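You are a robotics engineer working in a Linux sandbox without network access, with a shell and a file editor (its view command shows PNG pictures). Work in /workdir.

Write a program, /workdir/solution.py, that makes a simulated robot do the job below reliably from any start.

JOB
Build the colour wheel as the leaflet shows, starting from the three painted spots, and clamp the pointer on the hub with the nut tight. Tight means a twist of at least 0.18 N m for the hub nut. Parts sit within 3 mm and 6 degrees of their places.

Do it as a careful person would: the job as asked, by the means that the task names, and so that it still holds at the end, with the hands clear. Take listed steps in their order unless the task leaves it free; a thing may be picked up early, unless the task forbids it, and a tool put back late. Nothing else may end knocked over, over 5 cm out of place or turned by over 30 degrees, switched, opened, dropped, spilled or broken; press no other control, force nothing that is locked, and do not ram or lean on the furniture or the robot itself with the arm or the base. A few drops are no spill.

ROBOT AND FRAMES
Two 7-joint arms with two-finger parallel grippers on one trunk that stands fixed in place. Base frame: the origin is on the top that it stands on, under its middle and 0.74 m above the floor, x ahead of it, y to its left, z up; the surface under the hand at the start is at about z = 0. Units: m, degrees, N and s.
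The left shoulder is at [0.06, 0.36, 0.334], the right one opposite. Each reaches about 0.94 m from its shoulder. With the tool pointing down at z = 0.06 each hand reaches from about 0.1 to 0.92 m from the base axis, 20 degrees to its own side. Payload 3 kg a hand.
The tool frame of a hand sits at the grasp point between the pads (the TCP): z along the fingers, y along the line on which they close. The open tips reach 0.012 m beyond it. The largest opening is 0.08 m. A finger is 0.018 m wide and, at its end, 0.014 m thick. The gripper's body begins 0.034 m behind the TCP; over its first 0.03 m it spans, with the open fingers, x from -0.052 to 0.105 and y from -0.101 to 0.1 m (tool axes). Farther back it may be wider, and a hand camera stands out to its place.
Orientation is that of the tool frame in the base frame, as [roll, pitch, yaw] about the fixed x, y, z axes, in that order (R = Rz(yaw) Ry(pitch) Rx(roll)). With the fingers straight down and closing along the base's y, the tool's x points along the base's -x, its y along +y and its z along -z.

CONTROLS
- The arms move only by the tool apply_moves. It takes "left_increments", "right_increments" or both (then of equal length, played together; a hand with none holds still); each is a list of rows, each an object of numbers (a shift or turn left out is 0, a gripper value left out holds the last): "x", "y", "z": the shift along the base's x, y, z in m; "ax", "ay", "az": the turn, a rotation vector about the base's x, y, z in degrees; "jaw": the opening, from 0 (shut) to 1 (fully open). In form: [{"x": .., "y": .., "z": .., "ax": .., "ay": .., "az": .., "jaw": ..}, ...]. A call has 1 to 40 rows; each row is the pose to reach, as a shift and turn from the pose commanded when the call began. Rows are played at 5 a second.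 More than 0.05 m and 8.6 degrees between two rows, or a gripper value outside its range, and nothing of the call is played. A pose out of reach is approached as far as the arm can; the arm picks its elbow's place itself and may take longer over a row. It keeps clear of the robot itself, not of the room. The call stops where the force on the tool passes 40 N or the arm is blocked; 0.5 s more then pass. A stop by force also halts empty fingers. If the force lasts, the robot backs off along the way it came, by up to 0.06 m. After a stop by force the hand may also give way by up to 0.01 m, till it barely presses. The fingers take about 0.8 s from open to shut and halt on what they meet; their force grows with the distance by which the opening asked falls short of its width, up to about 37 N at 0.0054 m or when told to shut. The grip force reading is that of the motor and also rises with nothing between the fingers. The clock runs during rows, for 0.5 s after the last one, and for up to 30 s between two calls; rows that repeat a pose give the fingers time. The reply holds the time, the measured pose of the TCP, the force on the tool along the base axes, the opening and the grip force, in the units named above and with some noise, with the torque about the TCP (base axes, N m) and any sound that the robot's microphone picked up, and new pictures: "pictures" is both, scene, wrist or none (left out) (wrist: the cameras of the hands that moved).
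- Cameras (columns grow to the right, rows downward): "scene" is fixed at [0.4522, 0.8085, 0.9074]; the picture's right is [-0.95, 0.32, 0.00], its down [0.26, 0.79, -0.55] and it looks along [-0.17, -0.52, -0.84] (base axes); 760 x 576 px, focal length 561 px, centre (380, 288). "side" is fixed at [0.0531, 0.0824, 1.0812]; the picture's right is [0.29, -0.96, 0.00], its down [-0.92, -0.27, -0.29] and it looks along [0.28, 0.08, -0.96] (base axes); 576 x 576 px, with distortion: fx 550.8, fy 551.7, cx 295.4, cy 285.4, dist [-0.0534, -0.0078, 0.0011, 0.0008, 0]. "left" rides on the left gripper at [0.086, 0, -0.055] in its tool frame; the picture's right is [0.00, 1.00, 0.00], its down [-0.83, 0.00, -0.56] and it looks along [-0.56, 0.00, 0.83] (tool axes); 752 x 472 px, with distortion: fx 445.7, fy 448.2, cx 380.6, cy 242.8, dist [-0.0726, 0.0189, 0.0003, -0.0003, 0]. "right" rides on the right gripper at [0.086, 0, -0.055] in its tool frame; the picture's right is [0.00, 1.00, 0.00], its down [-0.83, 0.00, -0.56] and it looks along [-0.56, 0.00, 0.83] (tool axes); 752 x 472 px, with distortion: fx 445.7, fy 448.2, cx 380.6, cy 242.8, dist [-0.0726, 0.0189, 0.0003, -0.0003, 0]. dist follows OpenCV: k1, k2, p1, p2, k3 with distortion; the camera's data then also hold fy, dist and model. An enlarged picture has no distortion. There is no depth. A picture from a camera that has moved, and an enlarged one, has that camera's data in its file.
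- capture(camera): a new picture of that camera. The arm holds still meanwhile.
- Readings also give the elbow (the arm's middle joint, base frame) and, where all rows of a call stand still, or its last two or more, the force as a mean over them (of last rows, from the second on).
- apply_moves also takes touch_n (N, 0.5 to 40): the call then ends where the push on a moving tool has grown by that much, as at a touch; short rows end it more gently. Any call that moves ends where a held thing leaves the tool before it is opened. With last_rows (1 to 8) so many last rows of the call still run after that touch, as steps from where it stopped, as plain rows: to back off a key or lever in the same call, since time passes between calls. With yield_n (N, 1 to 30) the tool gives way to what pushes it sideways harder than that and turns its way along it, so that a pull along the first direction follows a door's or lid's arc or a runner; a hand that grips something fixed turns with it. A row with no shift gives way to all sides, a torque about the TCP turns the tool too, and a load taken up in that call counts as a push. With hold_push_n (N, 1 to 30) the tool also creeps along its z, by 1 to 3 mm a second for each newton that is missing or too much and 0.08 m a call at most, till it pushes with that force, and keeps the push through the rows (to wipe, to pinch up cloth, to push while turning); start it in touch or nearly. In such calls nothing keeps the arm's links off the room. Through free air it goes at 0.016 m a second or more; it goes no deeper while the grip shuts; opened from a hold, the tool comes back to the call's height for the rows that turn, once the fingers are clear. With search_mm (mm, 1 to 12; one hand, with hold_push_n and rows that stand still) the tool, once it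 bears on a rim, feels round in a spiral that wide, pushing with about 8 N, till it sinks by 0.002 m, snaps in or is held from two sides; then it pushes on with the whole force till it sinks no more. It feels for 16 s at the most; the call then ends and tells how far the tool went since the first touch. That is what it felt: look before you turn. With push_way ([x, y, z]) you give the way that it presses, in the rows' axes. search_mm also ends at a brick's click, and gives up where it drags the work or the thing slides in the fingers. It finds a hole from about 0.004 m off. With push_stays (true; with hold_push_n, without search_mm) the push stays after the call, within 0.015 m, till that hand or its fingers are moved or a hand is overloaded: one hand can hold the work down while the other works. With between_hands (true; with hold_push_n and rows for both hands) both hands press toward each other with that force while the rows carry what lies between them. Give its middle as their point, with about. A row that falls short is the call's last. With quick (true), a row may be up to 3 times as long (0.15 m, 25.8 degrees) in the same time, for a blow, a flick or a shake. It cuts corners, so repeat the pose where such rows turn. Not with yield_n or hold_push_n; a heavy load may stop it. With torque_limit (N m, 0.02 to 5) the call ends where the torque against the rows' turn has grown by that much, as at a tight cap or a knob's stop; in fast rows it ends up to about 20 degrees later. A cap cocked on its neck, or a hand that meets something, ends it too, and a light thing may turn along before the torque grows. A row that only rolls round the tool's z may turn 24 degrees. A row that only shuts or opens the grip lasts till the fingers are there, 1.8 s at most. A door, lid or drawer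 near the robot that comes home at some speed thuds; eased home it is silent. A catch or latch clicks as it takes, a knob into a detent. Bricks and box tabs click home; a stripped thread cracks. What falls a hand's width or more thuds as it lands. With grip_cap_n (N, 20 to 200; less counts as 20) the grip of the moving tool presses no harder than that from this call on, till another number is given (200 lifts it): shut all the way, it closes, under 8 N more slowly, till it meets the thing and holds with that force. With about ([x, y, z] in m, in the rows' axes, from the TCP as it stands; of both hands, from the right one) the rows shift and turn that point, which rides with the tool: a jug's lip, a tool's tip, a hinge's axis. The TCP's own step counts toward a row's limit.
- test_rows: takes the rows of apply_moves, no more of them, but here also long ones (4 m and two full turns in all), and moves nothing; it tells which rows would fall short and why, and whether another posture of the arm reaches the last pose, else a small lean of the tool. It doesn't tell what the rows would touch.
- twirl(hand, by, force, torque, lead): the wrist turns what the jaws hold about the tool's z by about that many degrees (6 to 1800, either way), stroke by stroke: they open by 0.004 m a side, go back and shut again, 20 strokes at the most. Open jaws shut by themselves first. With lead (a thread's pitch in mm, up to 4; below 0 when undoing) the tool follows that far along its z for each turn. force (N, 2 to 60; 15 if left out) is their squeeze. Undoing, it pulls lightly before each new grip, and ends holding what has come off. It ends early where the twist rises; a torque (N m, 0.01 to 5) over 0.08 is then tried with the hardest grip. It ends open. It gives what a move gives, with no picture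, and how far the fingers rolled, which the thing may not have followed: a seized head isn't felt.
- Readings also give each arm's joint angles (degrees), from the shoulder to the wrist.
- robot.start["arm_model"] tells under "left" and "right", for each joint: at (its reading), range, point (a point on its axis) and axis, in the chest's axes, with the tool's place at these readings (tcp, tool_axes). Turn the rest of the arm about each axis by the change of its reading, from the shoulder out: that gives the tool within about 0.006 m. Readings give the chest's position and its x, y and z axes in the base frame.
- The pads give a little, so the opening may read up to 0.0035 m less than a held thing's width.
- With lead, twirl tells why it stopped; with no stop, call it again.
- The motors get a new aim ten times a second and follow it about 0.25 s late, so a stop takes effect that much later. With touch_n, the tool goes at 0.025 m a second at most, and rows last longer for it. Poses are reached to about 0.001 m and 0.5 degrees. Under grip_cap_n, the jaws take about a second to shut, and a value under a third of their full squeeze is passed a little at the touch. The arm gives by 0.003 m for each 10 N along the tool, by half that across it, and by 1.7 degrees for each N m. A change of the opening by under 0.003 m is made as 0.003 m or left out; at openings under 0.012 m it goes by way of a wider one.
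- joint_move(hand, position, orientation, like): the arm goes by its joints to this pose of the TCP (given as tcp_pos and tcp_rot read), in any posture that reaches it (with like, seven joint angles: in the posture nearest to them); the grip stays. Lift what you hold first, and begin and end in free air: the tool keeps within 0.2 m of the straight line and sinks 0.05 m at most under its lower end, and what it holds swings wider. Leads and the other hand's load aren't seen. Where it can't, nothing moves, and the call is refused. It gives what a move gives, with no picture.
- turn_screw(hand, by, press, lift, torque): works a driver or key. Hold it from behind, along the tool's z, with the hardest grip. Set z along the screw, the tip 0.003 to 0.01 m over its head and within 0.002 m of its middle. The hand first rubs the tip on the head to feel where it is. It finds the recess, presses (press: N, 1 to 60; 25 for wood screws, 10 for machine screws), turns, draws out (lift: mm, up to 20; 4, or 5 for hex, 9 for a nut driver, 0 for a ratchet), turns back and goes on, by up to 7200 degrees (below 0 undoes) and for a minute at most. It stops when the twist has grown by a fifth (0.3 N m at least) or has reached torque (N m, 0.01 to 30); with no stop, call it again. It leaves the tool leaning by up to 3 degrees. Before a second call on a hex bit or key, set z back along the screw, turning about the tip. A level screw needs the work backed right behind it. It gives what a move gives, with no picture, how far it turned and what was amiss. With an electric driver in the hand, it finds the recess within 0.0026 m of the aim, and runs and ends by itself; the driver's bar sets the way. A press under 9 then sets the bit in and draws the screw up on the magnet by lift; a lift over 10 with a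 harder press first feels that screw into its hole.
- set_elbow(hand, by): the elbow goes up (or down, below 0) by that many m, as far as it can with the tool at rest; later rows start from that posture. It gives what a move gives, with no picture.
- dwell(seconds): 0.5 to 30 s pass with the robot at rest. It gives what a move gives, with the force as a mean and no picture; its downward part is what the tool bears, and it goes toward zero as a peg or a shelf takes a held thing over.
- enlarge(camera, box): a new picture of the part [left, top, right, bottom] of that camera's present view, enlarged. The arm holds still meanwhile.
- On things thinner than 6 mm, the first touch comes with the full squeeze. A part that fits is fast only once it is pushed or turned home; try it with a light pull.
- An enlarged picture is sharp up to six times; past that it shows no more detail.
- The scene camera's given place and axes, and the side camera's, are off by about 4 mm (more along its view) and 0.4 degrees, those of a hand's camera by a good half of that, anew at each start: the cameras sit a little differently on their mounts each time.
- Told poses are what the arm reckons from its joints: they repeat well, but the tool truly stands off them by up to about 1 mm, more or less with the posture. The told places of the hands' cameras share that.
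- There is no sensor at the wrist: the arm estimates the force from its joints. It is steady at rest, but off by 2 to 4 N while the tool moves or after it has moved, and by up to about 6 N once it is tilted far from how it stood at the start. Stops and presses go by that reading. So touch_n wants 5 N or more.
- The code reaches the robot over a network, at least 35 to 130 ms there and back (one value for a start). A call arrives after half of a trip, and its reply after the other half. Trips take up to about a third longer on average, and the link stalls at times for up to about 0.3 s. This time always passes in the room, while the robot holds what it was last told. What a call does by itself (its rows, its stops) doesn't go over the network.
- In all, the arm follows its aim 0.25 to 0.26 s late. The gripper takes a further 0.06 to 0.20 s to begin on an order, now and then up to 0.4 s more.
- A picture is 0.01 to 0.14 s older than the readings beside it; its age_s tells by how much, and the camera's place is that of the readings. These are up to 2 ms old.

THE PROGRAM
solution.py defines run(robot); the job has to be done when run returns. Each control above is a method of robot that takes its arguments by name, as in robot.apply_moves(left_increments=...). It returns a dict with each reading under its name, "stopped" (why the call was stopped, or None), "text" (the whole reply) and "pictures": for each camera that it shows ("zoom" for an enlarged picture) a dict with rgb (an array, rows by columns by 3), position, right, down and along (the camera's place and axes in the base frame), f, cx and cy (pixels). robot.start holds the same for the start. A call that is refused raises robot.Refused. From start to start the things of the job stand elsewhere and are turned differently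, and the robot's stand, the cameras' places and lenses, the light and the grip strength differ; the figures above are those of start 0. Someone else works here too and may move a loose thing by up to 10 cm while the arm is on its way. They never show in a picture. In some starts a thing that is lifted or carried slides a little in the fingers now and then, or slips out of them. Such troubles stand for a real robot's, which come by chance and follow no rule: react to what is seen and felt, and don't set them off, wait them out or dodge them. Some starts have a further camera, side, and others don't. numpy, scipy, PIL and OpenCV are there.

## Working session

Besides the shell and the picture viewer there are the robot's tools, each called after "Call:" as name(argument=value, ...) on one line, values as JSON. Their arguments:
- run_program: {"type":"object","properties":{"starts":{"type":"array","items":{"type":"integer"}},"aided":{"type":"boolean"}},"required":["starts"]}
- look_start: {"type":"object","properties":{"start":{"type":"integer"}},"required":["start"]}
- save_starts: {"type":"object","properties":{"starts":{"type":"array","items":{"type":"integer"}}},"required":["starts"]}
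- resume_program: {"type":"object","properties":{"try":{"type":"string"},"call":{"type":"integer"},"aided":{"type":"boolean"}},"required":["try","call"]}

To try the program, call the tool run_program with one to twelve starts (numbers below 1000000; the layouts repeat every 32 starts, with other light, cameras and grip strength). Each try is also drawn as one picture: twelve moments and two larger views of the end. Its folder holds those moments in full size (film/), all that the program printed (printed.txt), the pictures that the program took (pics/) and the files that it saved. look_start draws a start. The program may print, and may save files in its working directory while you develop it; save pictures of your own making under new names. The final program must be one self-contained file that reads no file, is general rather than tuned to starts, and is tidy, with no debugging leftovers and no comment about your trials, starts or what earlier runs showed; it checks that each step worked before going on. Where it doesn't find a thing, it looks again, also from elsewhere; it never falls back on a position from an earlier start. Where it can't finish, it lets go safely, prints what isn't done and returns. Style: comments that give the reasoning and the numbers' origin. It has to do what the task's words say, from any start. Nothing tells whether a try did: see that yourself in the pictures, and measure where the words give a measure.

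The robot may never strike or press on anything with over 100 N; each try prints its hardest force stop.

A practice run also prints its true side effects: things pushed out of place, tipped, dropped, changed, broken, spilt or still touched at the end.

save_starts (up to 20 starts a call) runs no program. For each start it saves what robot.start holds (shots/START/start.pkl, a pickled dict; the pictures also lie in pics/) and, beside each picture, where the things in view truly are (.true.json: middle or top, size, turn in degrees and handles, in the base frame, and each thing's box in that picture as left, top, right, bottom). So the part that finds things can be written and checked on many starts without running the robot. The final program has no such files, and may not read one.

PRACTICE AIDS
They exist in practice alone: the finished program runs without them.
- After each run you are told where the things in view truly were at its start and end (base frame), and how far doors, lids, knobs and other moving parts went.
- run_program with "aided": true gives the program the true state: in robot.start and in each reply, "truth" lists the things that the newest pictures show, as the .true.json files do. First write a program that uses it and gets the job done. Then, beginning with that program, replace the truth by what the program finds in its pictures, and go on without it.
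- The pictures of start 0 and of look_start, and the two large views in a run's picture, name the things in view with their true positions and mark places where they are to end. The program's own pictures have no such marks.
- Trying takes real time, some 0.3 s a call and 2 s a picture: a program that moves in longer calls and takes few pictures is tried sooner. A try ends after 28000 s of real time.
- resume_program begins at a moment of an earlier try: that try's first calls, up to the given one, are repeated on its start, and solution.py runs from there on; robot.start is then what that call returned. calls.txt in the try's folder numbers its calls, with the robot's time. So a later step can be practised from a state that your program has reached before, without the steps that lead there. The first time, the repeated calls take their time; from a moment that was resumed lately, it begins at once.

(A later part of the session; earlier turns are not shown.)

```bash
cd /workdir && cat src/30_arm.py src/60_grips.py
```

```text
# ---------------------------------------------------------------------------- moving an arm

DOWN = frame(rot=np.diag([-1.0, 1.0, -1.0]))  # fingers down, camera towards the robot
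# The hand camera in the tool frame, with its axes right, down and along the view.
CAMERA = frame((0.086, 0, -0.055), np.array([[0, 1, 0], [-0.828, 0, -0.561], [-0.561, 0, 0.828]]).T)
# Cost of a degree in each joint: the shoulder moves the whole arm, the wrist very little.
JOINT_WEIGHT = np.array([1.0, 1.0, 0.7, 1.0, 0.4, 0.6, 0.3])
SELF_GAP = 0.107  # the controller keeps the hand this far from the axis of an arm's column
TOUCH = 14        # N, twice the worst error of the force reading during a move
CARRY = 0.085     # height of the TCP on the way: a held tile clears the stud by 1 cm
EMPTY = 0.012     # no grip on a part is as narrow as this


class Arm:
    """One arm: its latest readings, the planning of its moves, and its camera."""

    def __init__(self, robot, side):
        start = robot.start
        self.robot, self.side = robot, side
        self.chain = chain = Chain(start["arm_model"][side], np.array(start["chest position"]),
                                   start["chest axes"])
        self.column = Rod(chain.shoulder * (1, 1, 0), chain.shoulder, SELF_GAP)
        # Balls round elbow, forearm and wrist, as (link, centre at the start, radius).
        balls = [(3, chain.elbow + s * chain.axes[3], 0.065) for s in (-0.04, 0.04)]
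        balls += [(3, chain.elbow + s * (chain.wrist - chain.elbow), 0.07) for s in (0.25, 0.5, 0.75)]
        balls += [(4, chain.wrist + s * chain.axes[5], 0.06) for s in (-0.06, 0, 0.06)]
        balls += [(6, chain.tcp - s * chain.tool[:, 2], 0.055) for s in (0.15, 0.21, 0.26)]
        self.ball_link, centres, self.ball_radius = map(np.array, zip(*balls))
        self.ball_centre = np.c_[centres, np.ones(len(balls))]
        self.mount = np.zeros(6)  # correction of the camera's told pose, in its own frame
        self.white = np.ones(3)   # colour of the grey disc in this camera
        self.load = None          # corners of the thing held, in the tool frame
        self.read(start)
        self.rest = self.q        # where it stands while the other arm works

    def read(self, reply):
        own = {key[len(self.side) + 1:]: value for key, value in reply.items()
               if key.startswith(self.side + "_")}
        rot = Rotation.from_euler("xyz", own["tcp_rot"], degrees=True).as_matrix()
        self.pose = frame(own["tcp_pos"], rot)
        self.q = np.array(own["joint angles"], float)
        self.force = np.array(own["contact_force"], float)
        self.opening = own["opening"]
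        self.stopped = reply["stopped"]
        if self.load is not None and self.opening < EMPTY:
            self.load = None
            raise Setback("a part slipped out of the fingers")
        return reply

    def as_obstacles(self):
        """The resting arm, with the 3 cm that the controller keeps between the arms."""
        chain, moved = self.chain, self.chain.links(self.rest)[0]
        axle = moved[0, :3, :3] @ chain.axes[1] * 0.045
        joints = [chain.shoulder, place(moved[2], chain.elbow), place(moved[4], chain.wrist),
                  place(moved[6], chain.tcp - 0.2 * chain.tool[:, 2]), place(moved[6], chain.tcp)]
        return [self.column, Rod(chain.shoulder - axle, chain.shoulder + axle, 0.122),
                *(Rod(a, b, r) for a, b, r in zip(joints, joints[1:], (0.1, 0.13, 0.12, 0.14)))]

    # ---- planning

    def link_clearance(self, room, q):
        moved = self.chain.links(q)[:, self.ball_link]
        return clearance(room, (moved @ self.ball_centre[..., None])[..., :3, 0], self.ball_radius)

    def clearance(self, room, q):
        hand = hand_clearance(room, self.chain.forward(q), hand_points(self.opening, self.load))
        return np.minimum(hand, self.link_clearance(room, q))

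    def postures(self, room, poses):
        """Postures at the first pose from which the arm can go on through the others.

        Returns a few (cost, posture), cheapest first. Straight moves let the elbow sink back
        into the arm's plane, so postures with joint 3 near zero cost least. A tightly folded
        arm follows its aim less well.
        """
        first = now = None
        for pose in poses:
            q = self.chain.inverse(pose)
            q = q[(self.chain.slack(q) > 4) & (np.abs(q[:, 2]) < 75)]
            q = q[self.link_clearance(room, q) > 0] if len(q) else q
            if not len(q):
                return []
            if first is None:
                first, now, slack = q, q, self.chain.slack(q)
                continue
            # A straight move takes the nearest posture; one further off is another branch.
            change = np.abs(now[:, None] - q[None]).max(-1)
            fine = change.min(1) < 35
            first, now = first[fine], q[change.argmin(1)[fine]]
            slack = np.minimum(slack[fine], self.chain.slack(now))
        cost = (np.abs(first[:, 2]) + 0.25 * np.abs(first[:, 4]) + 3 * np.maximum(15 - slack, 0)
                + 1.5 * np.maximum(now[:, 3] - 150, 0)
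                + 0.1 * np.linalg.norm((first - self.q) * JOINT_WEIGHT, axis=1))
        best = []
        for i in np.argsort(cost):
            if len(best) < 3 and all(np.abs(first[i] - q).max() > 60 for _, q in best):
                best.append((cost[i], first[i]))
        return best

    def passable(self, room, a, b):
        """Whether turning the joints evenly from a to b keeps clear, and a load low and level."""
        q = np.linspace(a, b, 3 + int(np.abs((b - a) * JOINT_WEIGHT).max() / 1.5))
        if self.load is not None:
            poses = self.chain.forward(q)
            for track, allowed in ((poses[:, 2, 3], 0.02), (poses[:, 2, 2], 0.1)):
                if np.abs(track - np.linspace(track[0], track[-1], len(q))).max() > allowed:
                    return False
        # Either end may be tight, but the way must lead out of a tight start and keep out.
        gaps = self.clearance(room, q)
        needed = np.minimum(min(0.012, gaps[-1] - 0.002), np.maximum.accumulate(gaps) - 0.002)
        return gaps[-1] > -0.01 and np.all(gaps >= needed)

    def halfway(self, room, a, b):
        """Clear postures near the middle of a and b, with the tool's height and slant between."""
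        ends, middle = self.chain.forward([a, b]), self.chain.forward((a + b) / 2)[0]
        axis = unit(ends[:, :3, 2].sum(0))
        level = Rotation.align_vectors([axis], [middle[:3, 2]])[0].as_matrix()
        middle = frame((*middle[:2, 3], ends[:, 2, 3].mean()), level @ middle[:3, :3])
        shifts = np.concatenate([[0 * Z]] + [np.r_[ring(r, 8), [r * Z]] for r in (0.03, 0.07, 0.12, 0.2)])
        poses = np.array([frame(shift) @ middle for shift in shifts])
        poses = poses[hand_clearance(room, poses, hand_points(self.opening, self.load)) > 0.02]
        found = []
        for pose in poses[:8]:
            q = self.chain.inverse(pose, 4.0)
            q = q[self.chain.slack(q) > 3]
            off = np.linalg.norm((q - (a + b) / 2) * JOINT_WEIGHT, axis=1)
            for i in np.argsort(off)[:8:2]:
                if self.link_clearance(room, q[i])[0] > 0.012:
                    found.append((off[i], q[i]))
                    break
        return [q for _, q in sorted(found, key=lambda item: item[0])[:2]]

    def route(self, room, a, b, depth=4):
        """Postures that lead from a to b, found by bending the way at its middle; or None."""
        if self.passable(room, a, b):
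            return [b]
        for via in self.halfway(room, a, b) if depth else []:
            first = self.route(room, a, via, depth - 1)
            second = first and self.route(room, via, b, depth - 1)
            if second:
                return first + second
        return None

    # ---- moving

    def travel(self, room, plans):
        """Go to the first pose of the best plan; a plan is (cost, poses to be reached in turn).

        Returns the index of the plan taken, or None where none can be reached.
        """
        options = [(cost + extra, i, q) for i, (extra, poses) in enumerate(plans)
                   for cost, q in self.postures(room, poses)]
        for _, i, goal in sorted(options, key=lambda option: option[0])[:8]:
            way = self.route(room, self.q, goal)
            while way:
                skip = next((k for k in range(len(way) - 1, 0, -1)
                             if self.passable(room, self.q, way[k])), 0)
                way = way[skip + 1:] if self.swing(way[skip]) else None
            if way is not None:
                return i
        return None

    def swing(self, goal):
        """Turn the joints evenly to a posture. With a load, a long move may only be taken in parts."""
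        for _ in range(5):
            share = next((share for share in (1, 0.7, 0.5, 0.3, 0.15)
                          if self.joint_move(self.q + share * (goal - self.q))), None)
            if share in (1, None):
                break
            self.note("split", None, share=share, q=self.q, goal=goal)
        if share != 1: self.note("refused", None, a=self.q, b=goal)
        return share == 1

    def joint_move(self, q):
        pose = self.chain.forward(q)[0]
        euler = Rotation.from_matrix(pose[:3, :3]).as_euler("xyz", degrees=True)
        try:
            self.read(self.robot.joint_move(hand=self.side, position=pose[:3, 3].tolist(),
                                            orientation=euler.tolist(), like=q.tolist()))
        except self.robot.Refused as refusal:
            self.note("refusal", None, why=str(refusal), q=q)
            return False
        if self.stopped:
            raise Setback(self.stopped)
        return True

    def rows(self, goal, stride=0.03):
        """Rows for a straight move from the measured pose, which takes up the arm's sag."""
        step = unscrew(frame(goal[:3, 3] - self.pose[:3, 3], goal[:3, :3] @ self.pose[:3, :3].T))
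        count = min(int(max(np.linalg.norm(step[:3]) / stride, np.linalg.norm(step[3:]) / 7)) + 1, 40)
        return [dict(zip(("x", "y", "z", "ax", "ay", "az"), (step * k / count).tolist()))
                for k in range(1, count + 1)]

    def play(self, rows, **options):
        try:
            return self.read(self.robot.apply_moves(**{self.side + "_increments": rows}, **options))
        except self.robot.Refused as refusal:
            raise Setback(str(refusal)) from refusal

    def slide(self, goal):
        """A straight move through free air."""
        self.play(self.rows(goal))
        if self.stopped or distance(self.pose, goal) > 0.004:
            raise Setback(self.stopped or "the arm fell short of its aim")

    def lower(self, goal, beyond=0.0):
        """Go down to a pose or a little beyond, stopping at a touch; gives the height left over."""
        self.play(self.rows(raised(goal, -beyond), 0.003), touch_n=TOUCH)
        return self.pose[2, 3] - goal[2, 3]

    def rise(self):
        """Straight up to carrying height."""
        self.play(self.rows(raised(self.pose, max(CARRY - self.pose[2, 3], 0.04))))

    def set_jaw(self, opening):
        self.play([{"jaw": float(np.clip(opening / FULL_JAW, 0, 1))}])

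    def look(self):
        """A picture after a still row, so that it is not older than the end of the last move."""
        return View(self, self.play([{"z": 0.0}], pictures="wrist")["pictures"][self.side])


# ---------------------------------------------------------------------------- grips

@dataclass(eq=False)
class Grip:
    tool: np.ndarray  # the tool's pose in the part's frame
    width: float
    cost: float
    firm: bool        # on two parallel faces, near the middle: good enough to fit the part with


def grip_lines(shape):
    """Lines on which the fingers can close, as (direction, shifts of the line sideways, cost)."""
    ends = np.stack([shape.top, np.roll(shape.top, -1, 0)], 1)
    normals = unit(np.cross(ends[:, 1] - ends[:, 0], Z))
    for i, j in itertools.permutations(range(len(ends)), 2):
        low, high = np.sort(ends[[i, j]] @ np.cross(Z, normals[i]), 1).T
        if normals[i] @ normals[j] < -0.999 and high.min() - low.max() > 0.005:  # two parallel sides
            shifts = np.arange(-4, 5) * 0.006 if shape in RINGS else np.zeros(1)
            # At least 5 mm of each pad's 18 must bear.
            yield normals[i], shifts[(shifts > low.max() - 0.004) & (shifts < high.min() + 0.004)], 0
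        # Two outermost corners will do to move a tile: the pads press along the line between them.
        closing = unit(shape.top[i] - shape.top[j])
        reach = shape.top @ closing
        if shape in RINGS and reach.argmax() == i and reach.argmin() == j:
            yield closing, shape.top[i] @ np.cross(Z, closing) + np.array([0, -0.004, 0.004]), 60


def list_grips(shape, depth):
    """All grips on a part, the best first. The hand may lean about the line on which it closes.

    depth is how far the finger tips go down the sides where there is little room below.
    """
    grips = []
    for closing, shifts, extra in grip_lines(shape):
        sideways, reach = np.cross(Z, closing), shape.top @ closing
        for shift, lean in itertools.product(shifts, (0, -10, 10, -20, 20)):
            off = abs(shift - shifts.mean())
            firm = not extra and off < 0.013
            lowest = TIP * np.cos(np.radians(lean)) + 0.009 * abs(np.sin(np.radians(lean)))
            for k, down in enumerate([depth] if firm else [shape.thickness - 0.003, depth]):
                middle = shift * sideways + (reach.min() + reach.max()) / 2 * closing - down / 2 * Z
                tool = (frame(middle, np.array([sideways, closing, -Z]).T) @ spin(lean, Y)
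                        @ frame((down / 2 - lowest) / np.cos(np.radians(lean)) * Z))
                grips.append(Grip(tool, np.ptp(reach), extra + 4000 * off + 3 * abs(lean) + 20 * k, firm))
    return sorted(grips, key=lambda grip: grip.cost)


# A seated tile stands 8.8 mm above the ribs, so the tips may go 7 mm down its sides. On a tint
# they go less far, or the thick part of the inner finger would meet the stud.
GRIPS = {shape: list_grips(shape, depth)
         for shape, depth in ((HUE, 0.0065), (TINT, 0.0055), (POINTER, 0.007), (NUT, 0.008))}
```

```bash
cd /workdir && cat src/40_parts.py src/50_view.py
```

```text
# ---------------------------------------------------------------------------- the parts

BEVEL = 0.00018


class Shape:
    """A flat part: an outline (anticlockwise, in the plane of its top face) and a thickness.

    collar is the lower piece of that thickness in which the part is narrower than its outline,
    and bore the radius of a hole in its middle.
    """

    def __init__(self, outline, thickness, period, spacing=0.003, collar=0.0, bore=0.0):
        self.top = np.c_[np.array(outline, float)[:, :2], np.zeros(len(outline))]
        self.thickness = thickness
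        self.period = period  # it looks the same after this turn
        self.corners = np.r_[self.top, self.top - thickness * Z]
        sides = np.roll(self.top, -1, 0) - self.top
        counts = np.maximum(np.linalg.norm(sides, axis=1) / spacing - 1, 0).round().astype(int)
        # Points along the top edges, each with the outward direction of its side.
        self.edge = np.concatenate([np.linspace(corner, corner + side, count + 2)[1:-1]
                                    for corner, side, count in zip(self.top, sides, counts)])
        self.outward = np.repeat(unit(np.cross(sides, Z)), counts, 0)
        # The edges are rounded, so they show this far inside the sharp outline.
        self.edge -= BEVEL * (self.outward + Z)
        self.foot = self.edge - (thickness - collar - 3 * BEVEL) * Z
        if bore:  # only its rim shows
            rim = ring(bore, 12)
            self.edge, self.foot = np.r_[self.edge, rim], np.r_[self.foot, rim]
            self.outward = np.r_[self.outward, -unit(rim)]


def trapezium(depth, long, short):
    """A tile, with x pointing to its long side, which faces outwards on the disc."""
    outline = [(depth, -long), (depth, long), (-depth, short), (-depth, -short)]
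    return Shape(np.array(outline) / 2, 0.013, 360)


HUE = trapezium(0.042, 0.0645, 0.042)
TINT = trapezium(0.031, 0.0647, 0.0289)
POINTER = Shape([(0.08, -0.0015), (0.08, 0.0015), (0.02, 0.013), (-0.02, 0.013),
                 (-0.08, 0.0015), (-0.08, -0.0015), (-0.02, -0.013), (0.02, -0.013)], 0.008, 180)
NUT = Shape(ring(0.014, 12, 15), 0.016, 30, 0.0018, 0.005, 0.0043)

LEAFLET = 0.42, 0.3  # an A3 sheet

# The disc's frame lies in the plane of the ribs' tops, with x towards the yellow spot.
DISC_RADIUS = 0.144
FLOOR, MAT = -0.0042, -0.0132  # heights of the pockets' floor and of the mat
RIB = 0.003                    # width of a rib
BOSS, STUD = (0.012, 0.0128), (0.004, 0.0348)  # radius and top
# The two rings of pockets: number of sides, and distances of the inner and outer rib's middle.
RINGS = {HUE: (12, 0.084, 0.13), TINT: (6, 0.027, 0.062)}


def rib_points():
    """Points along the middle of all ribs, away from the junctions, and directions across them."""
    points, across = [], []
    for sides, inner, outer in RINGS.values():
        half = np.pi / sides
        for out, corner in zip(ring(1, sides), ring(1, sides, 180 / sides)):
            for reach, count in ((outer, 7), (inner, 5)):
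                for share in np.linspace(-0.7, 0.7, count):
                    points.append(reach * (out + share * np.tan(half) * np.cross(Z, out)))
                    across.append(out)
            for share in np.linspace(0.2, 0.8, 6):
                points.append((inner + share * (outer - inner)) / np.cos(half) * corner)
                across.append(np.cross(Z, corner))
    return np.array(points), np.array(across)


RIB_POINTS, RIB_ACROSS = rib_points()


# Each part's shape and the hue angle (degrees) and saturation of its top under white light.
PARTS = {
    "yellow": (HUE, 51, 0.75), "yellow-orange": (HUE, 37, 0.68), "orange": (HUE, 20, 0.70),
    "red-orange": (HUE, 6, 0.70), "red": (HUE, -3, 0.74), "red-violet": (HUE, -34, 0.59),
    "violet": (HUE, -98, 0.58), "blue-violet": (HUE, -117, 0.55), "blue": (HUE, -136, 0.68),
    "blue-green": (HUE, -175, 0.6), "green": (HUE, 135, 0.6), "yellow-green": (HUE, 80, 0.6),
    "primrose": (TINT, 55, 0.31), "peach": (TINT, 26, 0.36), "rose": (TINT, -12, 0.40),
    "lilac": (TINT, -100, 0.28), "sky": (TINT, -145, 0.37), "mint": (TINT, 135, 0.28),
    "pointer": (POINTER, 0, 0.0), "nut": (NUT, 42, 0.67)}
SHAPES = {name: shape for name, (shape, _, _) in PARTS.items()}


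# ---------------------------------------------------------------------------- pictures

FAINT = 0.04  # a weaker change of colour from pixel to pixel, as a share, may be mere grain


class View:
    """One picture of a hand camera."""

    def __init__(self, arm, picture):
        self.arm, self.tool = arm, arm.pose
        axes = np.array([picture[key] for key in ("right", "down", "along")], float).T
        self.told = frame(picture["position"], Rotation.from_matrix(axes).as_matrix())
        self.focal = np.array([picture["f"], picture.get("fy", picture["f"])], float)
        self.centre = np.array([picture["cx"], picture["cy"]], float)
        self.lens = np.array(picture.get("dist", np.zeros(5)), float)
        self.rgb = picture["rgb"].astype(np.float32)
        self.size = np.array(self.rgb.shape[1::-1])
        self.fingers = [place(self.tool, finger) for finger in fingers(arm.opening + 0.001)]

    @property
    def pose(self):
        return self.told @ screw(self.arm.mount)

    def project(self, points, pose=None):
        local = place(inv(self.pose if pose is None else pose), points)
        x, y = np.moveaxis(local[..., :2] / np.maximum(local[..., 2:], 1e-3), -1, 0)
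        k1, k2, p1, p2, k3 = self.lens
        r = np.minimum(x * x + y * y, 1.6)  # the lens model folds back far outside the picture
        gain = 1 + r * (k1 + r * (k2 + r * k3))
        bent = [x * gain + 2 * p1 * x * y + p2 * (r + 2 * x * x),
                y * gain + 2 * p2 * x * y + p1 * (r + 2 * y * y)]
        return np.clip(np.stack(bent, -1) * self.focal + self.centre, -1e4, 1e4)

    def ground(self, pixels, height):
        """Where the rays through some pixels meet a level plane."""
        flat = (np.array(pixels, float).reshape(-1, 1, 2) - self.centre) / self.focal
        flat = cv2.undistortPoints(flat, np.eye(3), self.lens).reshape(-1, 2)
        rays, eye = np.c_[flat, np.ones(len(flat))] @ self.pose[:3, :3].T, self.pose[:3, 3]
        return eye + rays * (height - eye[2]) / np.minimum(rays[:, 2:], -1e-3)

    def sample(self, pixels, image=None):
        image = self.rgb if image is None else image
        grid = pixels.reshape(len(pixels), -1, 2).astype(np.float32)
        return cv2.remap(image, grid, None, cv2.INTER_LINEAR).reshape(pixels.shape[:-1] + image.shape[2:])

    def outline(self, corners):
        """A mask of the pixels that a convex body covers."""
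        hull = cv2.convexHull(np.round(self.project(corners)).astype(np.int32))
        return cv2.fillConvexPoly(np.zeros(self.rgb.shape[:2], np.uint8), hull, 1)

    def unhidden(self, bodies=()):
        """A mask that is 1 off the picture's border, the fingers and the given bodies."""
        hidden = np.pad(np.zeros(self.size[::-1] - 2, np.uint8), 1, constant_values=1)
        for corners in [*self.fingers, *bodies]:
            hidden |= self.outline(corners)
        return 1.0 - cv2.dilate(hidden, np.ones((7, 7))).astype(np.float32)

    def shows(self, points, unhidden):
        return self.sample(self.project(points)[:, None], unhidden)[:, 0] > 0.99

    def colour(self, shape, pose, unhidden):
        """The colour of a part's top, taken near its edge, where there is no lettering."""
        points = place(pose, shape.edge - 0.003 * shape.outward)
        points = points[self.shows(points, unhidden)]
        return np.median(self.sample(self.project(points)[:, None]), (0, 1)) if len(points) else np.zeros(3)

    def tone(self, rgb):
        """A colour as a complex number, freed of the camera's cast: hue as angle, saturation as length."""
        rgb = rgb / self.arm.white * self.arm.white.mean()
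        return rgb @ np.exp(2j * np.pi / 3 * np.arange(3)) / (rgb.max(-1) + 1)

    def slopes(self, points, across, along, reach, unhidden):
        """Colour slopes on short lines that cross an edge at the given points.

        Returns the points' pixels, the lines' directions, the offsets along them (pixels),
        the slopes (points x offsets x colours; zero where hidden) and the colours themselves.
        """
        pixels = self.project(points)
        tangent = unit(self.project(points + 1e-3 * along) - pixels)
        normal = tangent[:, ::-1] * (1, -1)
        normal *= np.sign(dot(normal, self.project(points + 1e-3 * across) - pixels))[:, None]
        offsets = np.arange(-int(2 * reach) - 8, int(2 * reach) + 9) / 2
        grid = (pixels[:, None, None] + offsets[:, None, None] * normal[:, None, None]
                + np.linspace(-2, 2, 5)[:, None] * tangent[:, None, None])
        colours = self.sample(grid).mean(2)
        slopes = ndimage.gaussian_filter1d(colours, 1.6, 1, order=1) * 2
        return pixels, normal, offsets, slopes * self.sample(grid[:, :, 2], unhidden)[..., None], colours

    def pixel_size(self, point):
        return np.linalg.norm(point - self.told[:3, 3]) / self.focal[0]


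def peaks(strength, weight, offsets, reach):
    """In each row the peak within reach that the weights favour: its offset and its own strength."""
    before, top, after = strength[:, :-2], strength[:, 1:-1], strength[:, 2:]
    score = np.where((top >= before) & (top > after), (strength * weight)[:, 1:-1], 0)
    score *= np.abs(offsets[1:-1]) <= reach
    exact = offsets[1:-1] + 0.25 * (after - before) / np.maximum(2 * top - before - after, 1e-9)
    best = np.arange(len(score)), score.argmax(1)
    return exact[best], np.where(score[best] > 0.05 * top[best], top[best], 0)


@dataclass
class Matches:
    """Model points whose edges were found in a picture, at these pixels, along these normals."""
    view: View
    points: np.ndarray
    pixels: np.ndarray
    normals: np.ndarray
    sought: int           # how many telling points should have been visible
    telling: np.ndarray   # which of the points found are of that kind

    @classmethod
    def none(cls, view):
        return cls(view, np.zeros((0, 3)), np.zeros((0, 2)), np.zeros((0, 2)), 0, np.zeros(0, bool))

    def confirmed(self, pose, tolerance):
        """The share of the model that was found within so many pixels of its place.

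        Where a side's lower edge is lost in the shadow, its top edge makes up for two thirds.
        """
        good = np.abs(self.misses(pose)) < tolerance
        either = min(len(np.unique(self.points[good, :2], axis=0)), self.sought)
        return (np.sum(good & self.telling) + 2 * either) / (3 * max(self.sought, 1))

    def misses(self, pose, camera=None):
        return dot(self.view.project(place(pose, self.points), camera) - self.pixels, self.normals)


def match_ribs(view, disc, reach, unhidden):
    """A rib's top is a light band between two shadows: a rise and a fall one rib width apart."""
    points, across = place(disc, RIB_POINTS), RIB_ACROSS @ disc[:3, :3].T
    flanks = [points - across * RIB / 2, points + across * RIB / 2]
    visible = view.shows(flanks[0], unhidden) & view.shows(flanks[1], unhidden)
    if not visible.any():
        return Matches.none(view)
    reach = max(reach / view.pixel_size(disc[:3, 3]), 1.5)
    strength = []
    for flank, sign in zip(flanks, (1, -1)):
        _, normals, offsets, slopes, colours = view.slopes(
            flank[visible], across[visible], np.cross(disc[:3, 2], across[visible]), reach, unhidden)
        strength.append(np.maximum(sign * slopes.mean(2) / (colours.mean((1, 2))[:, None] + 8), 0))
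    offset, score = peaks(np.sqrt(strength[0] * strength[1]), 1.0, offsets, reach)
    found = score > 0.012
    pixels = view.project(points[visible]) + offset[:, None] * normals
    return Matches(view, RIB_POINTS[visible][found], pixels[found], normals[found], visible.sum(), found[found])


def solve(misses, spread, start=None, noise=0.5):
    """Robust least squares, each unknown held near zero by its spread.

    misses(unknowns) gives distances in pixels, which scatter by noise; larger ones count less.
    """
    spread = np.array(spread, float)
    x = np.zeros(len(spread)) if start is None else start / spread
    for scale in (4, 2, 1, 1):
        miss = misses(x * spread) / noise
        slope = np.stack([(misses((x + 0.01 * e) * spread) / noise - miss) / 0.01
                          for e in np.eye(len(x))], 1)
        weighted = slope.T / (1 + (miss / (2 * scale)) ** 2)
        x = x - np.linalg.solve(weighted @ slope + np.eye(len(x)), weighted @ miss + x)
    return x * spread


def match_edges(view, shape, pose, reach, unhidden, with_foot=True):
    """Find a part's top edges, and the lower edges of the sides that face the camera.

    Only the outline is telling: the edge between the top and a side is often too faint to see.
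    """
    facing = dot(shape.outward, place(inv(pose), view.pose[:3, 3]) - shape.edge) > 0.02
    facing &= with_foot
    points = np.r_[shape.edge, shape.foot[facing]]
    outward = np.r_[shape.outward, shape.outward[facing]] @ pose[:3, :3].T
    telling = np.r_[~facing, facing[facing]]
    visible = view.shows(place(pose, points), unhidden)
    if not visible.any():
        return Matches.none(view)
    points, outward, telling = points[visible], outward[visible], telling[visible]
    reach = max(reach / view.pixel_size(pose[:3, 3]), 1.5)
    pixels, normals, offsets, slopes, colours = view.slopes(
        place(pose, points), outward, np.cross(pose[:3, 2], outward), reach, unhidden)
    strength = np.linalg.norm(slopes, axis=2) / (colours.max((1, 2))[:, None] + 10)
    # A top edge has the top's colour just inside it; a lower edge has a darker side there.
    top, inside = view.colour(shape, pose, unhidden), np.roll(colours, 5, 1)
    like = np.exp(-(np.linalg.norm(inside - top, axis=2) / (top.max() + 10) / 0.3) ** 2)
    weight = np.where(points[:, 2:] > -0.001, 0.15 + 0.85 * like, 1 - 0.7 * like)
    if shape is not POINTER:  # in light and shade alike, some of the part's hue is left
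        weight *= np.clip(2.5 * (view.tone(inside) / (view.tone(top) + 1e-6)).real - 0.25, 0, 1)
    offset, raw = peaks(strength, weight * np.exp(-0.5 * (offsets / reach) ** 2), offsets, reach)
    found = raw > FAINT
    pixels = pixels + offset[:, None] * normals
    return Matches(view, points[found], pixels[found], normals[found], telling.sum(), telling[found])


def search(view, edge, across, period, height, least):
    """Level poses at which the model's edges lie on edges of the picture; the best come first.

    The picture is redrawn as seen from above. Edge directions are compared as doubled angles,
    so it does not matter which side of an edge is the lighter one.
    """
    step, radius = 0.0015, np.linalg.norm(edge, axis=1).max()
    middle = view.ground(view.centre, height)[0]
    count = int(min(1.1 * np.linalg.norm(middle - view.pose[:3, 3]), 0.4) / step)
    span = np.arange(-count, count + 1) * step
    pixels = view.project(middle + lattice(span, span, [0]).reshape(len(span), len(span), 3))
    above = view.sample(pixels, cv2.GaussianBlur(view.rgb, (0, 0), 0.4 * step / view.pixel_size(middle)))
    dx, dy = np.gradient(above, axis=(0, 1))
    doubled = ((dx + 1j * dy) ** 2).sum(2) / (above.max(2) + 10) ** 2
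    doubled *= view.sample(pixels, view.unhidden()) / (np.abs(doubled) + 0.004)
    field = cv2.GaussianBlur(np.dstack([doubled.real, doubled.imag]).astype(np.float32), (0, 0), 0.8)
    half = int(radius / step) + 2
    field = np.pad(field, ((half, half), (half, half), (0, 0)))
    yaws = np.linspace(0, period, int(np.radians(period) * radius / 0.0035) + 1, endpoint=False)
    best, best_yaw = np.zeros((2, len(span), len(span)), np.float32)
    for yaw in yaws:
        template = np.zeros((2 * half + 1, 2 * half + 1, 2), np.float32)
        cells = np.round(place(spin(yaw), edge)[:, :2] / step).astype(int) + half
        angle = 2 * (np.arctan2(across[:, 1], across[:, 0]) + np.radians(yaw))
        np.add.at(template, tuple(cells.T), np.c_[np.cos(angle), np.sin(angle)] / len(edge))
        score = cv2.matchTemplate(field, template, cv2.TM_CCORR)
        best_yaw[score > best] = yaw
        best = np.maximum(best, score)
    spots = np.argwhere((best == ndimage.maximum_filter(best, 7)) & (best > least))
    return [frame(middle + (span[i], span[j], 0)) @ spin(best_yaw[i, j])
            for i, j in sorted(spots, key=lambda spot: -best[tuple(spot)])]


def fit_part(view, shape, guess, spread, reach, unhidden, with_foot=True):
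    """Refine a part's pose; also gives the share of its visible edges that the picture confirms."""
    # From close by, it is the rounding of the edges that limits the fit, not the pixels.
    step, noise = np.zeros(6), max(0.5, 0.00025 / view.pixel_size(guess[:3, 3]))
    for share in (1, 0.5, 0.25):
        found = match_edges(view, shape, guess @ screw(step), share * reach, unhidden, with_foot)
        if len(found.points) < 10:
            return guess, 0.0
        step = solve(lambda s: found.misses(guess @ screw(s)), spread, step, noise)
    pose = guess @ screw(step)
    return pose, found.confirmed(pose, 2 * noise)


def find_leaflet(views, disc):
    """The pose of the leaning sheet, or None: origin mid-way along its lower edge, z up the sheet.

    Its white margin is lighter than the table and the mat. The lower edge gives distance and
    turn, then the two side edges give the sideways place and the lean.
    """
    masks = [view.unhidden() for view in views]
    lights = [np.log(cv2.blur(view.rgb.min(2), (3, 3)) + 8) for view in views]

    def best(poses, inner, outer):
        poses = np.array(poses)
        total = count = 0
        for view, mask, light in zip(views, masks, lights):
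            a, b = (view.project(p @ poses[:, :3, :3].transpose(0, 2, 1) + poses[:, None, :3, 3])
                    for p in (inner, outer))
            seen = view.sample(a, mask) * view.sample(b, mask) > 0.99
            total = total + (seen * np.clip(view.sample(a, light) - view.sample(b, light), -0.6, 0.6)).sum(1)
            count = count + seen.sum(1)
        score = total / (count + 5)
        return poses[score > score.max() - 0.01].mean(0), score.max()

    along, up = np.linspace(-0.18, 0.18, 25), np.linspace(0.01, 0.12, 12)
    foot, first = best([frame((disc[0, 3] + x, disc[1, 3], disc[2, 3] + MAT)) @ spin(yaw)
                        for x in np.arange(DISC_RADIUS, 0.35, 0.002) for yaw in np.arange(-15, 15.1, 0.5)],
                       lattice([0.002], along, [0.003]), lattice([-0.003], along, [0]))
    half = LEAFLET[0] / 2
    pose, second = best([foot @ frame(y * Y) @ spin(lean, Y)
                         for y in np.arange(-0.15, 0.15, 0.002) for lean in range(10, 46)],
                        lattice([0], (0.003 - half, half - 0.003), up),
                        lattice([0], (-0.003 - half, half + 0.003), up))
    return screw(unscrew(pose)) if min(first, second) > 0.15 else None
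```

```bash
cd /workdir && cat src/70_scene.py
```

```text
# ---------------------------------------------------------------------------- what lies where

# The leaflet's steps. The hues run round the disc in the order of PARTS, from yellow by way of
# red to blue, and each tint lies inside the hue that it is made from.
STEPS = (("yellow", "red", "blue"), ("orange", "violet", "green"),
         ("yellow-orange", "red-orange", "red-violet", "blue-violet", "blue-green", "yellow-green"),
         ("primrose", "peach", "rose", "lilac", "sky", "mint"), ("pointer",), ("nut",))
RIB_HEIGHT = 0.0174  # of the ribs' tops above the table: mat, disc and rib together
RESTS = 0.008        # height of the two rests that the pointer is laid out on
# What a part may lie on, as heights above the mat: the mat, a pocket, the ribs, seated tiles.
LEVELS = (0.0, FLOOR - MAT, -MAT, FLOOR - MAT + HUE.thickness)


def places(sense):
    """Each part's pose in the disc's frame; sense is 1 where red lies anticlockwise of yellow."""
    found = {"pointer": frame((BOSS[1] + POINTER.thickness) * Z),
             "nut": frame((BOSS[1] + POINTER.thickness + NUT.thickness) * Z)}
    for shape, (sides, inner, outer) in RINGS.items():
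        for k, name in enumerate(name for name in PARTS if SHAPES[name] is shape):
            found[name] = (spin(sense * k * 360 / sides)
                           @ frame(((inner + outer) / 2, 0, FLOOR + shape.thickness)))
    return found


def colour_miss(name, colour):
    """How unlike a part's colour a measured chroma is; up to about 3 for the part itself."""
    _, hue, saturation = PARTS[name]
    if saturation == 0:
        return abs(colour) / 0.1
    turned = wrap(np.degrees(np.angle(colour)) - hue)
    # Glare washes a colour out but keeps its hue.
    faded = np.log((abs(colour) + 0.02) / (saturation + 0.02))
    return np.hypot(turned / (2 + 1 / saturation), faded / 0.22)


def camera_over(point, height, yaw, tip):
    """The tool pose from which the camera sees a point; at tip = 34 the tool is upright."""
    return frame(point) @ spin(yaw) @ spin(-tip, X) @ frame(height * Z) @ spin(180, X) @ inv(CAMERA)


class Scene:
    """What is known of the table, and the looking that keeps it up to date."""

    def __init__(self, robot):
        self.robot = robot
        self.arms = [Arm(robot, "left"), Arm(robot, "right")]
        self.busy = None     # the arm that is away from its resting place
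        self.disc = None     # the disc's pose
        self.leaflet = None  # the leaflet's pose
        self.places = {}     # name: pose in the disc's frame where the part belongs
        self.loose = {}      # name: pose where it was last seen
        self.seated = {}     # name: pose in the disc's frame where it was put

    def note(self, *a, **k):
        pass

    # ---- the room

    def room(self, arm, without=(), disc=None):
        """The obstacles for one arm. Till they are measured, leaflet and parts get a wide berth."""
        other = self.arms[arm is self.arms[0]]
        disc = self.disc if disc is None else disc
        room = MAST + FENCE + [arm.column] + other.as_obstacles()
        if self.leaflet is None:
            sheet = np.r_[lattice([0.45], (-2, 2), [0]), lattice([0.6], (-2, 2), [0.3])]
        else:
            sheet = place(self.leaflet, lattice([0], np.array([-0.5, 0.5]) * LEAFLET[0], (0, LEAFLET[1])))
        back = sheet[:, 0].max() + 0.03  # the wall stands just behind the leaflet
        room += [Solid(np.r_[sheet, sheet * (0, 1, 1) + back * X, sheet * (0, 1, 0) + back * X], 0.005),
                 Solid(lattice((back, 2), (-2, 2), (-1, 2)))]
        if disc is None:
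            return room + [Solid(lattice((-2, 2), (-2, 2), (-1, 0.06)))]
        room.append(Solid(lattice((-2, 2), (-2, 2), (-1, disc[2, 3] + MAT))))
        for radius, top in ((DISC_RADIUS, 0), BOSS, STUD):
            room.append(Solid(place(disc, np.r_[ring(radius, 24) + top * Z, ring(radius, 24) + MAT * Z])))
        parts = {**self.loose, **{name: disc @ pose for name, pose in self.seated.items()}}
        return room + [Solid(place(pose, SHAPES[name].corners))
                       for name, pose in parts.items() if name not in without]

    def go(self, arm, plans):
        """Move one arm, after sending the other to rest. Returns the index of the plan taken."""
        if self.busy not in (None, arm):
            self.park(self.busy)
        self.busy = arm
        return arm.travel(self.room(arm), plans)

    def park(self, arm):
        """Rest an arm, raised and turned away from the work."""
        base, room = arm.chain.shoulder * (1, 1, 0), self.room(arm)
        poses = [frame(base) @ spin(away * np.sign(base[1])) @ frame((0.36, 0, 0.34)) @ DOWN
                 for away in range(70, 0, -15)]
        gaps = hand_clearance(room, poses, hand_points(FULL_JAW))
        if arm.travel(room, [(30 * k, [pose]) for k, pose in enumerate(poses) if gaps[k] > 0.015]) is None:
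            raise Setback(f"the {arm.side} arm finds no way to its resting place")
        arm.rest, self.busy = arm.q, None

    def look_at(self, arm, point, height, yaws=range(0, 360, 30), tips=(0, 17, 34)):
        """A picture of a point from the handiest of several sides, or None if none is in reach."""
        tips = tips if arm.load is None else (34,)
        plans = [(tips.index(tip) * 20, [camera_over(point, height, yaw, tip)])
                 for yaw in yaws for tip in tips]
        return None if self.go(arm, plans) is None else arm.look()

    # ---- the disc

    def covers(self, view, without=None):
        """The bodies that may hide the wheel in a view: the hub, its parts, and the hand's load."""
        bodies = [] if view.arm.load is None else [place(view.tool, view.arm.load)]
        if without == "nut":
            return bodies
        bodies += [place(self.disc, np.r_[ring(radius, 8) + top * Z, ring(radius, 8)])
                   for radius, top in (BOSS, STUD)[without == "pointer":]]
        return bodies + [place(self.disc @ pose, SHAPES[name].corners) for name, pose in self.seated.items()
                         if SHAPES[name] not in RINGS and name != without]

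    def match_disc(self, view, disc, reach):
        """Matches of the ribs that are still to be seen, and of the tiles seated between them."""
        covers = self.covers(view)
        tiles = [(SHAPES[name], pose) for name, pose in self.seated.items() if SHAPES[name] in RINGS]
        bodies = [place(disc @ pose, shape.corners) for shape, pose in tiles]
        found = [match_ribs(view, disc, reach, view.unhidden(covers + bodies))]
        unhidden = view.unhidden(covers)
        for shape, pose in tiles:
            edges = match_edges(view, shape, disc @ pose, reach, unhidden, False)
            found.append(replace(edges, points=place(pose, edges.points)))
        return Matches(view, *(np.concatenate([getattr(m, key) for m in found])
                               for key in ("points", "pixels", "normals")),
                       sum(m.sought for m in found), np.concatenate([m.telling for m in found]))

    def fit_disc(self, view, guess, slack=0.001):
        """The disc's pose as this view shows it, or None where it is not near the guess."""
        step = np.zeros(6)
        for reach in (3 * slack, 2 * slack, 0.0012, 0.0008):
            found = self.match_disc(view, guess @ screw(step), reach)
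            if len(found.points) < 25:
                self.note("disc few", view, n=len(found.points))
                return None
            step = solve(lambda s: found.misses(guess @ screw(s)),
                         (slack, slack, slack / 2, 0.1, 0.1, 400 * slack), step)
        pose = guess @ screw(step)
        # Seated tiles lie up to 0.6 mm off the middle of their pockets.
        allowed = 1 + 0.0006 / view.pixel_size(pose[:3, 3]) * (found.points[:, 2] > 0.001)
        quality = found.confirmed(pose, allowed)
        self.note("disc", view, n=found.sought, q=quality, step=step * [1e3, 1e3, 1e3, 1, 1, 1])
        return pose if quality > 0.6 else None

    def follow_disc(self, view, slack=0.001):
        """Take the disc's pose from the newest view, which shares the arm's present error."""
        pose = self.fit_disc(view, frame((*self.disc[:2, 3], RIB_HEIGHT)) @ spin(heading(self.disc)), slack)
        if pose is None:
            raise Setback("the disc is not where it was")
        self.disc = pose

    def search_disc(self, view):
        """Find the disc anew in a view. The three primaries tell its turn: their spots or tiles."""
        for guess in search(view, RIB_POINTS, RIB_ACROSS, 60, RIB_HEIGHT, 0.1)[:3]:
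            options = []
            for sense, k in itertools.product((-1, 1), range(6)):
                disc, layout = guess @ spin(60 * k), self.places or places(sense)
                misses = []
                for name in STEPS[0]:
                    spot = disc @ layout[name] @ frame((0 if name in self.seated else -HUE.thickness) * Z)
                    points = place(spot, ring(0.015 if name in self.seated else 0.005, 12))
                    if view.shows(points, view.unhidden()).all():
                        colour = np.median(view.sample(view.project(points)[:, None]), (0, 1))
                        misses.append(abs(view.tone(colour) - 0.7 * np.exp(1j * np.radians(PARTS[name][1]))))
                if len(misses) >= 2:
                    options.append((np.mean(misses), disc, layout))
            miss, disc, layout = min(options, key=lambda option: option[0], default=(1, None, None))
            before, self.disc = self.disc, disc
            self.disc = self.fit_disc(view, disc, 0.003) if miss < 0.35 else None
            if self.disc is not None:
                self.places = layout
                return True
            self.disc = before
        return False

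    def find_disc(self, arm):
        """Look for the disc where it was, then all over the table in front of the robot."""
        spots = [] if self.disc is None else [(self.disc[:3, 3], 0.33)]
        for point, height in spots + [((0.33, y, 0), 0.45) for y in (0.25, 0, 0.5, -0.25)]:
            view = self.look_at(arm, point, height)
            if view and self.search_disc(view):
                return view
        raise Setback("the disc is not to be seen")

    def calibrate(self, arm):
        """Find how the camera really sits on the hand, and its white, from views of the disc.

        Views from all sides separate the camera's sideways offset from the disc's place, and
        views at two slants do so for the offset along the tool.
        """
        views = [self.look_at(arm, self.disc[:3, 3], height, range(yaw - 30, yaw + 31, 15), tips)
                 for yaw, height, tips in ((90, 0.3, (0, 17)), (0, 0.2, (34, 17)), (270, 0.24, (0, 17, 34)),
                                           (180, 0.2, (34, 17)), (90, 0.17, (34,)))]
        views = [view for view in views if view]
        poses = [self.fit_disc(view, self.disc, 0.003) for view in views]
        found = [self.match_disc(v, pose, 0.001) for v, pose in zip(views, poses) if pose is not None]
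        if len(found) < max(len(views) - 1, 3):
            raise Setback(f"the {arm.side} camera gets too few good views of the disc")
        level = frame((*self.disc[:2, 3], RIB_HEIGHT)) @ spin(heading(self.disc))
        # Unknowns: the disc, the mount, and for each view the arm's own error of about 0.3 mm.
        x = solve(lambda x: np.concatenate([
            m.misses(frame(x[12 + 3 * k:15 + 3 * k]) @ level @ screw(x[:6]), m.view.told @ screw(x[6:12]))
            for k, m in enumerate(found)]),
            [0.005, 0.005, 0.0004, 0.05, 0.05, 1, 0.003, 0.003, 0.005] + [0.3] * 3 + [0.0003] * 3 * len(found),
            noise=0.3)
        self.disc, arm.mount = level @ screw(x[:6]), x[6:12]
        self.note("mount", None, n=len(found), mount=arm.mount * [1e3, 1e3, 1e3, 1, 1, 1], disc=unscrew(self.disc) * [1e3, 1e3, 1e3, 1, 1, 1])
        grey = np.concatenate([m.view.sample(m.pixels[:, None])[:, 0] for m in found])
        arm.white = np.median(grey[grey.max(1) < 245], 0)

    def sits(self, view, name, close=False):
        """Whether a view shows a part in its place; its height shows only from close by."""
        shape, goal = SHAPES[name], self.disc @ self.seated[name]
        play, twist = (0.001, 2) if shape in RINGS else (0.0004, 15 if shape is NUT else 4)
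        rise, tip = (0.002, 3 if shape in RINGS else 1) if close else (0.0002, 0.1)
        pose, quality = fit_part(view, shape, goal, (play, play, rise, tip, tip, twist), 0.003,
                                 view.unhidden(self.covers(view, name)), False)
        off = inv(goal) @ pose
        lift = (place(off, shape.top) - shape.top)[:, 2].max()
        self.note("check", view, name=name, q=quality, pose=pose, lift=lift * 1e3, d=unscrew(off) * [1e3, 1e3, 1e3, 1, 1, 1], close=close)
        # A tile that has caught on a rib has a corner 4 mm too high.
        return (quality > 0.6 and lift < 0.0028 and np.linalg.norm(off[:2, 3]) < 0.0025
                and (shape is NUT or abs(heading(off)) < 5))

    # ---- the loose parts

    def resting(self, shape):
        """The height of a part's top as it lies on the mat."""
        return self.disc[2, 3] + MAT + shape.thickness

    def on_disc(self, pose):
        return np.linalg.norm((pose - self.disc)[:2, 3]) < DISC_RADIUS

    def notice(self, views, levels=(None,), names=PARTS):
        """Look for the parts in some views and record where they lie. Returns the names found.

        Where no levels are given, the parts are taken to lie on the mat, the pointer on its rests.
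        """
        seen = []
        shapes = [shape for shape in GRIPS if any(SHAPES[name] is shape for name in set(names) - set(self.seated))]
        for view, shape, level in itertools.product(views, shapes, levels):
            unhidden = view.unhidden()
            level = RESTS * (shape is POINTER) if level is None else level
            kin = [name for name in PARTS if SHAPES[name] is shape]
            for guess in search(view, shape.edge, shape.outward, shape.period,
                                self.resting(shape) + level, 0.35)[:40]:
                colour = view.colour(shape, guess, unhidden)
                tone = view.tone(colour)
                if (min(colour_miss(name, tone) for name in kin) > 4
                        or shape is POINTER and colour.max() > 0.7 * view.arm.white.max()
                        or shape is NUT and self.on_mark(guess)):
                    continue
                roll = 1 if shape is POINTER else 4  # the pointer is too narrow to show its roll
                sunk = self.on_disc(guess) and level < -MAT - 0.002
                pose, quality = fit_part(view, shape, guess, (0.003, 0.003, 0.002, roll, 4, 5), 0.004,
                                         unhidden, not sunk)
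                floor = self.disc[2, 3] + FLOOR if self.on_disc(pose) else 0
                pose = raised(pose, max(floor - place(pose, shape.corners)[:, 2].min(), 0))
                share = view.shows(place(pose, shape.edge), unhidden).mean()
                if quality > 0.82 and share > 0.7:
                    seen.append((quality + 0.2 * share, shape, pose, tone))
        distinct = []
        for item in sorted(seen, key=lambda item: -item[0]):
            if all(np.linalg.norm((item[2] - other[2])[:2, 3]) > 0.02 for other in distinct):
                distinct.append(item)
        # Each name goes to one thing only; nearness to its last place settles close colours.
        known = {**self.loose, **{name: self.disc @ pose for name, pose in self.seated.items()}}
        cost = np.array([[colour_miss(name, tone) - 2 * (name in known and distance(known[name], pose) < 0.02)
                          if SHAPES[name] is shape else 99 for name in PARTS]
                         for _, shape, pose, tone in distinct]).reshape(-1, len(PARTS))
        found = []
        for i, j in zip(*linear_sum_assignment(np.minimum(cost, 5))):
            name = list(PARTS)[j]
            if cost[i, j] < 4 and name not in self.seated:
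                self.loose[name] = distinct[i][2]
                found.append(name)
                self.note("part", None, name=name, pose=distinct[i][2], cost=cost[i, j], q=distinct[i][0], tone=(np.degrees(np.angle(distinct[i][3])), abs(distinct[i][3])))
        return found

    def on_mark(self, pose):
        """The boss and the painted spots are as round and as wide as the nut."""
        marks = [self.disc] + [self.disc @ self.places[name] for name in STEPS[0]]
        return any(np.linalg.norm((pose - mark)[:2, 3]) < 0.01 for mark in marks)

    def hunt(self, name, last=None):
        """Look for a part from above: round where it was last, then over the whole table."""
        spots = [self.disc[:3, 3] + (x, y, 0) for y in (0.3, 0, -0.3, 0.5, -0.5) for x in (-0.1, 0.08)]
        if last is not None:
            last = np.r_[last[:2], self.disc[2, 3]]
            spots = [last] + sorted(spots, key=lambda spot: np.linalg.norm(spot - last))
        self.loose.pop(name, None)
        for spot in spots:
            nearer = sorted(self.arms, key=lambda arm: abs(np.linalg.norm(spot - arm.chain.shoulder) - 0.6))
            view = self.look_at(nearer[0], spot, 0.3) or self.look_at(nearer[1], spot, 0.3)
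            if view and (name in self.notice([view]) or name in self.notice([view], LEVELS, [name])):
                return
        raise Setback(f"the {name} is not to be found")

    def survey(self):
        """Find the disc, calibrate both cameras on it, and find the leaflet and the parts."""
        views = [self.find_disc(self.arms[0])]
        for arm, side in zip(self.arms, (1, -1)):
            self.calibrate(arm)
            if self.leaflet is None:
                views.append(self.look_at(arm, self.disc[:3, 3] + 0.2 * X, 0.42, (90, 75, 105), (34, 17)))
                self.leaflet = find_leaflet([view for view in views if view], self.disc)
                self.note("leaflet", None, pose=self.leaflet)
            views += [self.look_at(arm, self.disc[:3, 3] + (x, side * 0.3, 0), 0.36, (90, 270))
                      for x in (0.06, -0.08)]
        self.notice([view for view in views if view])
```

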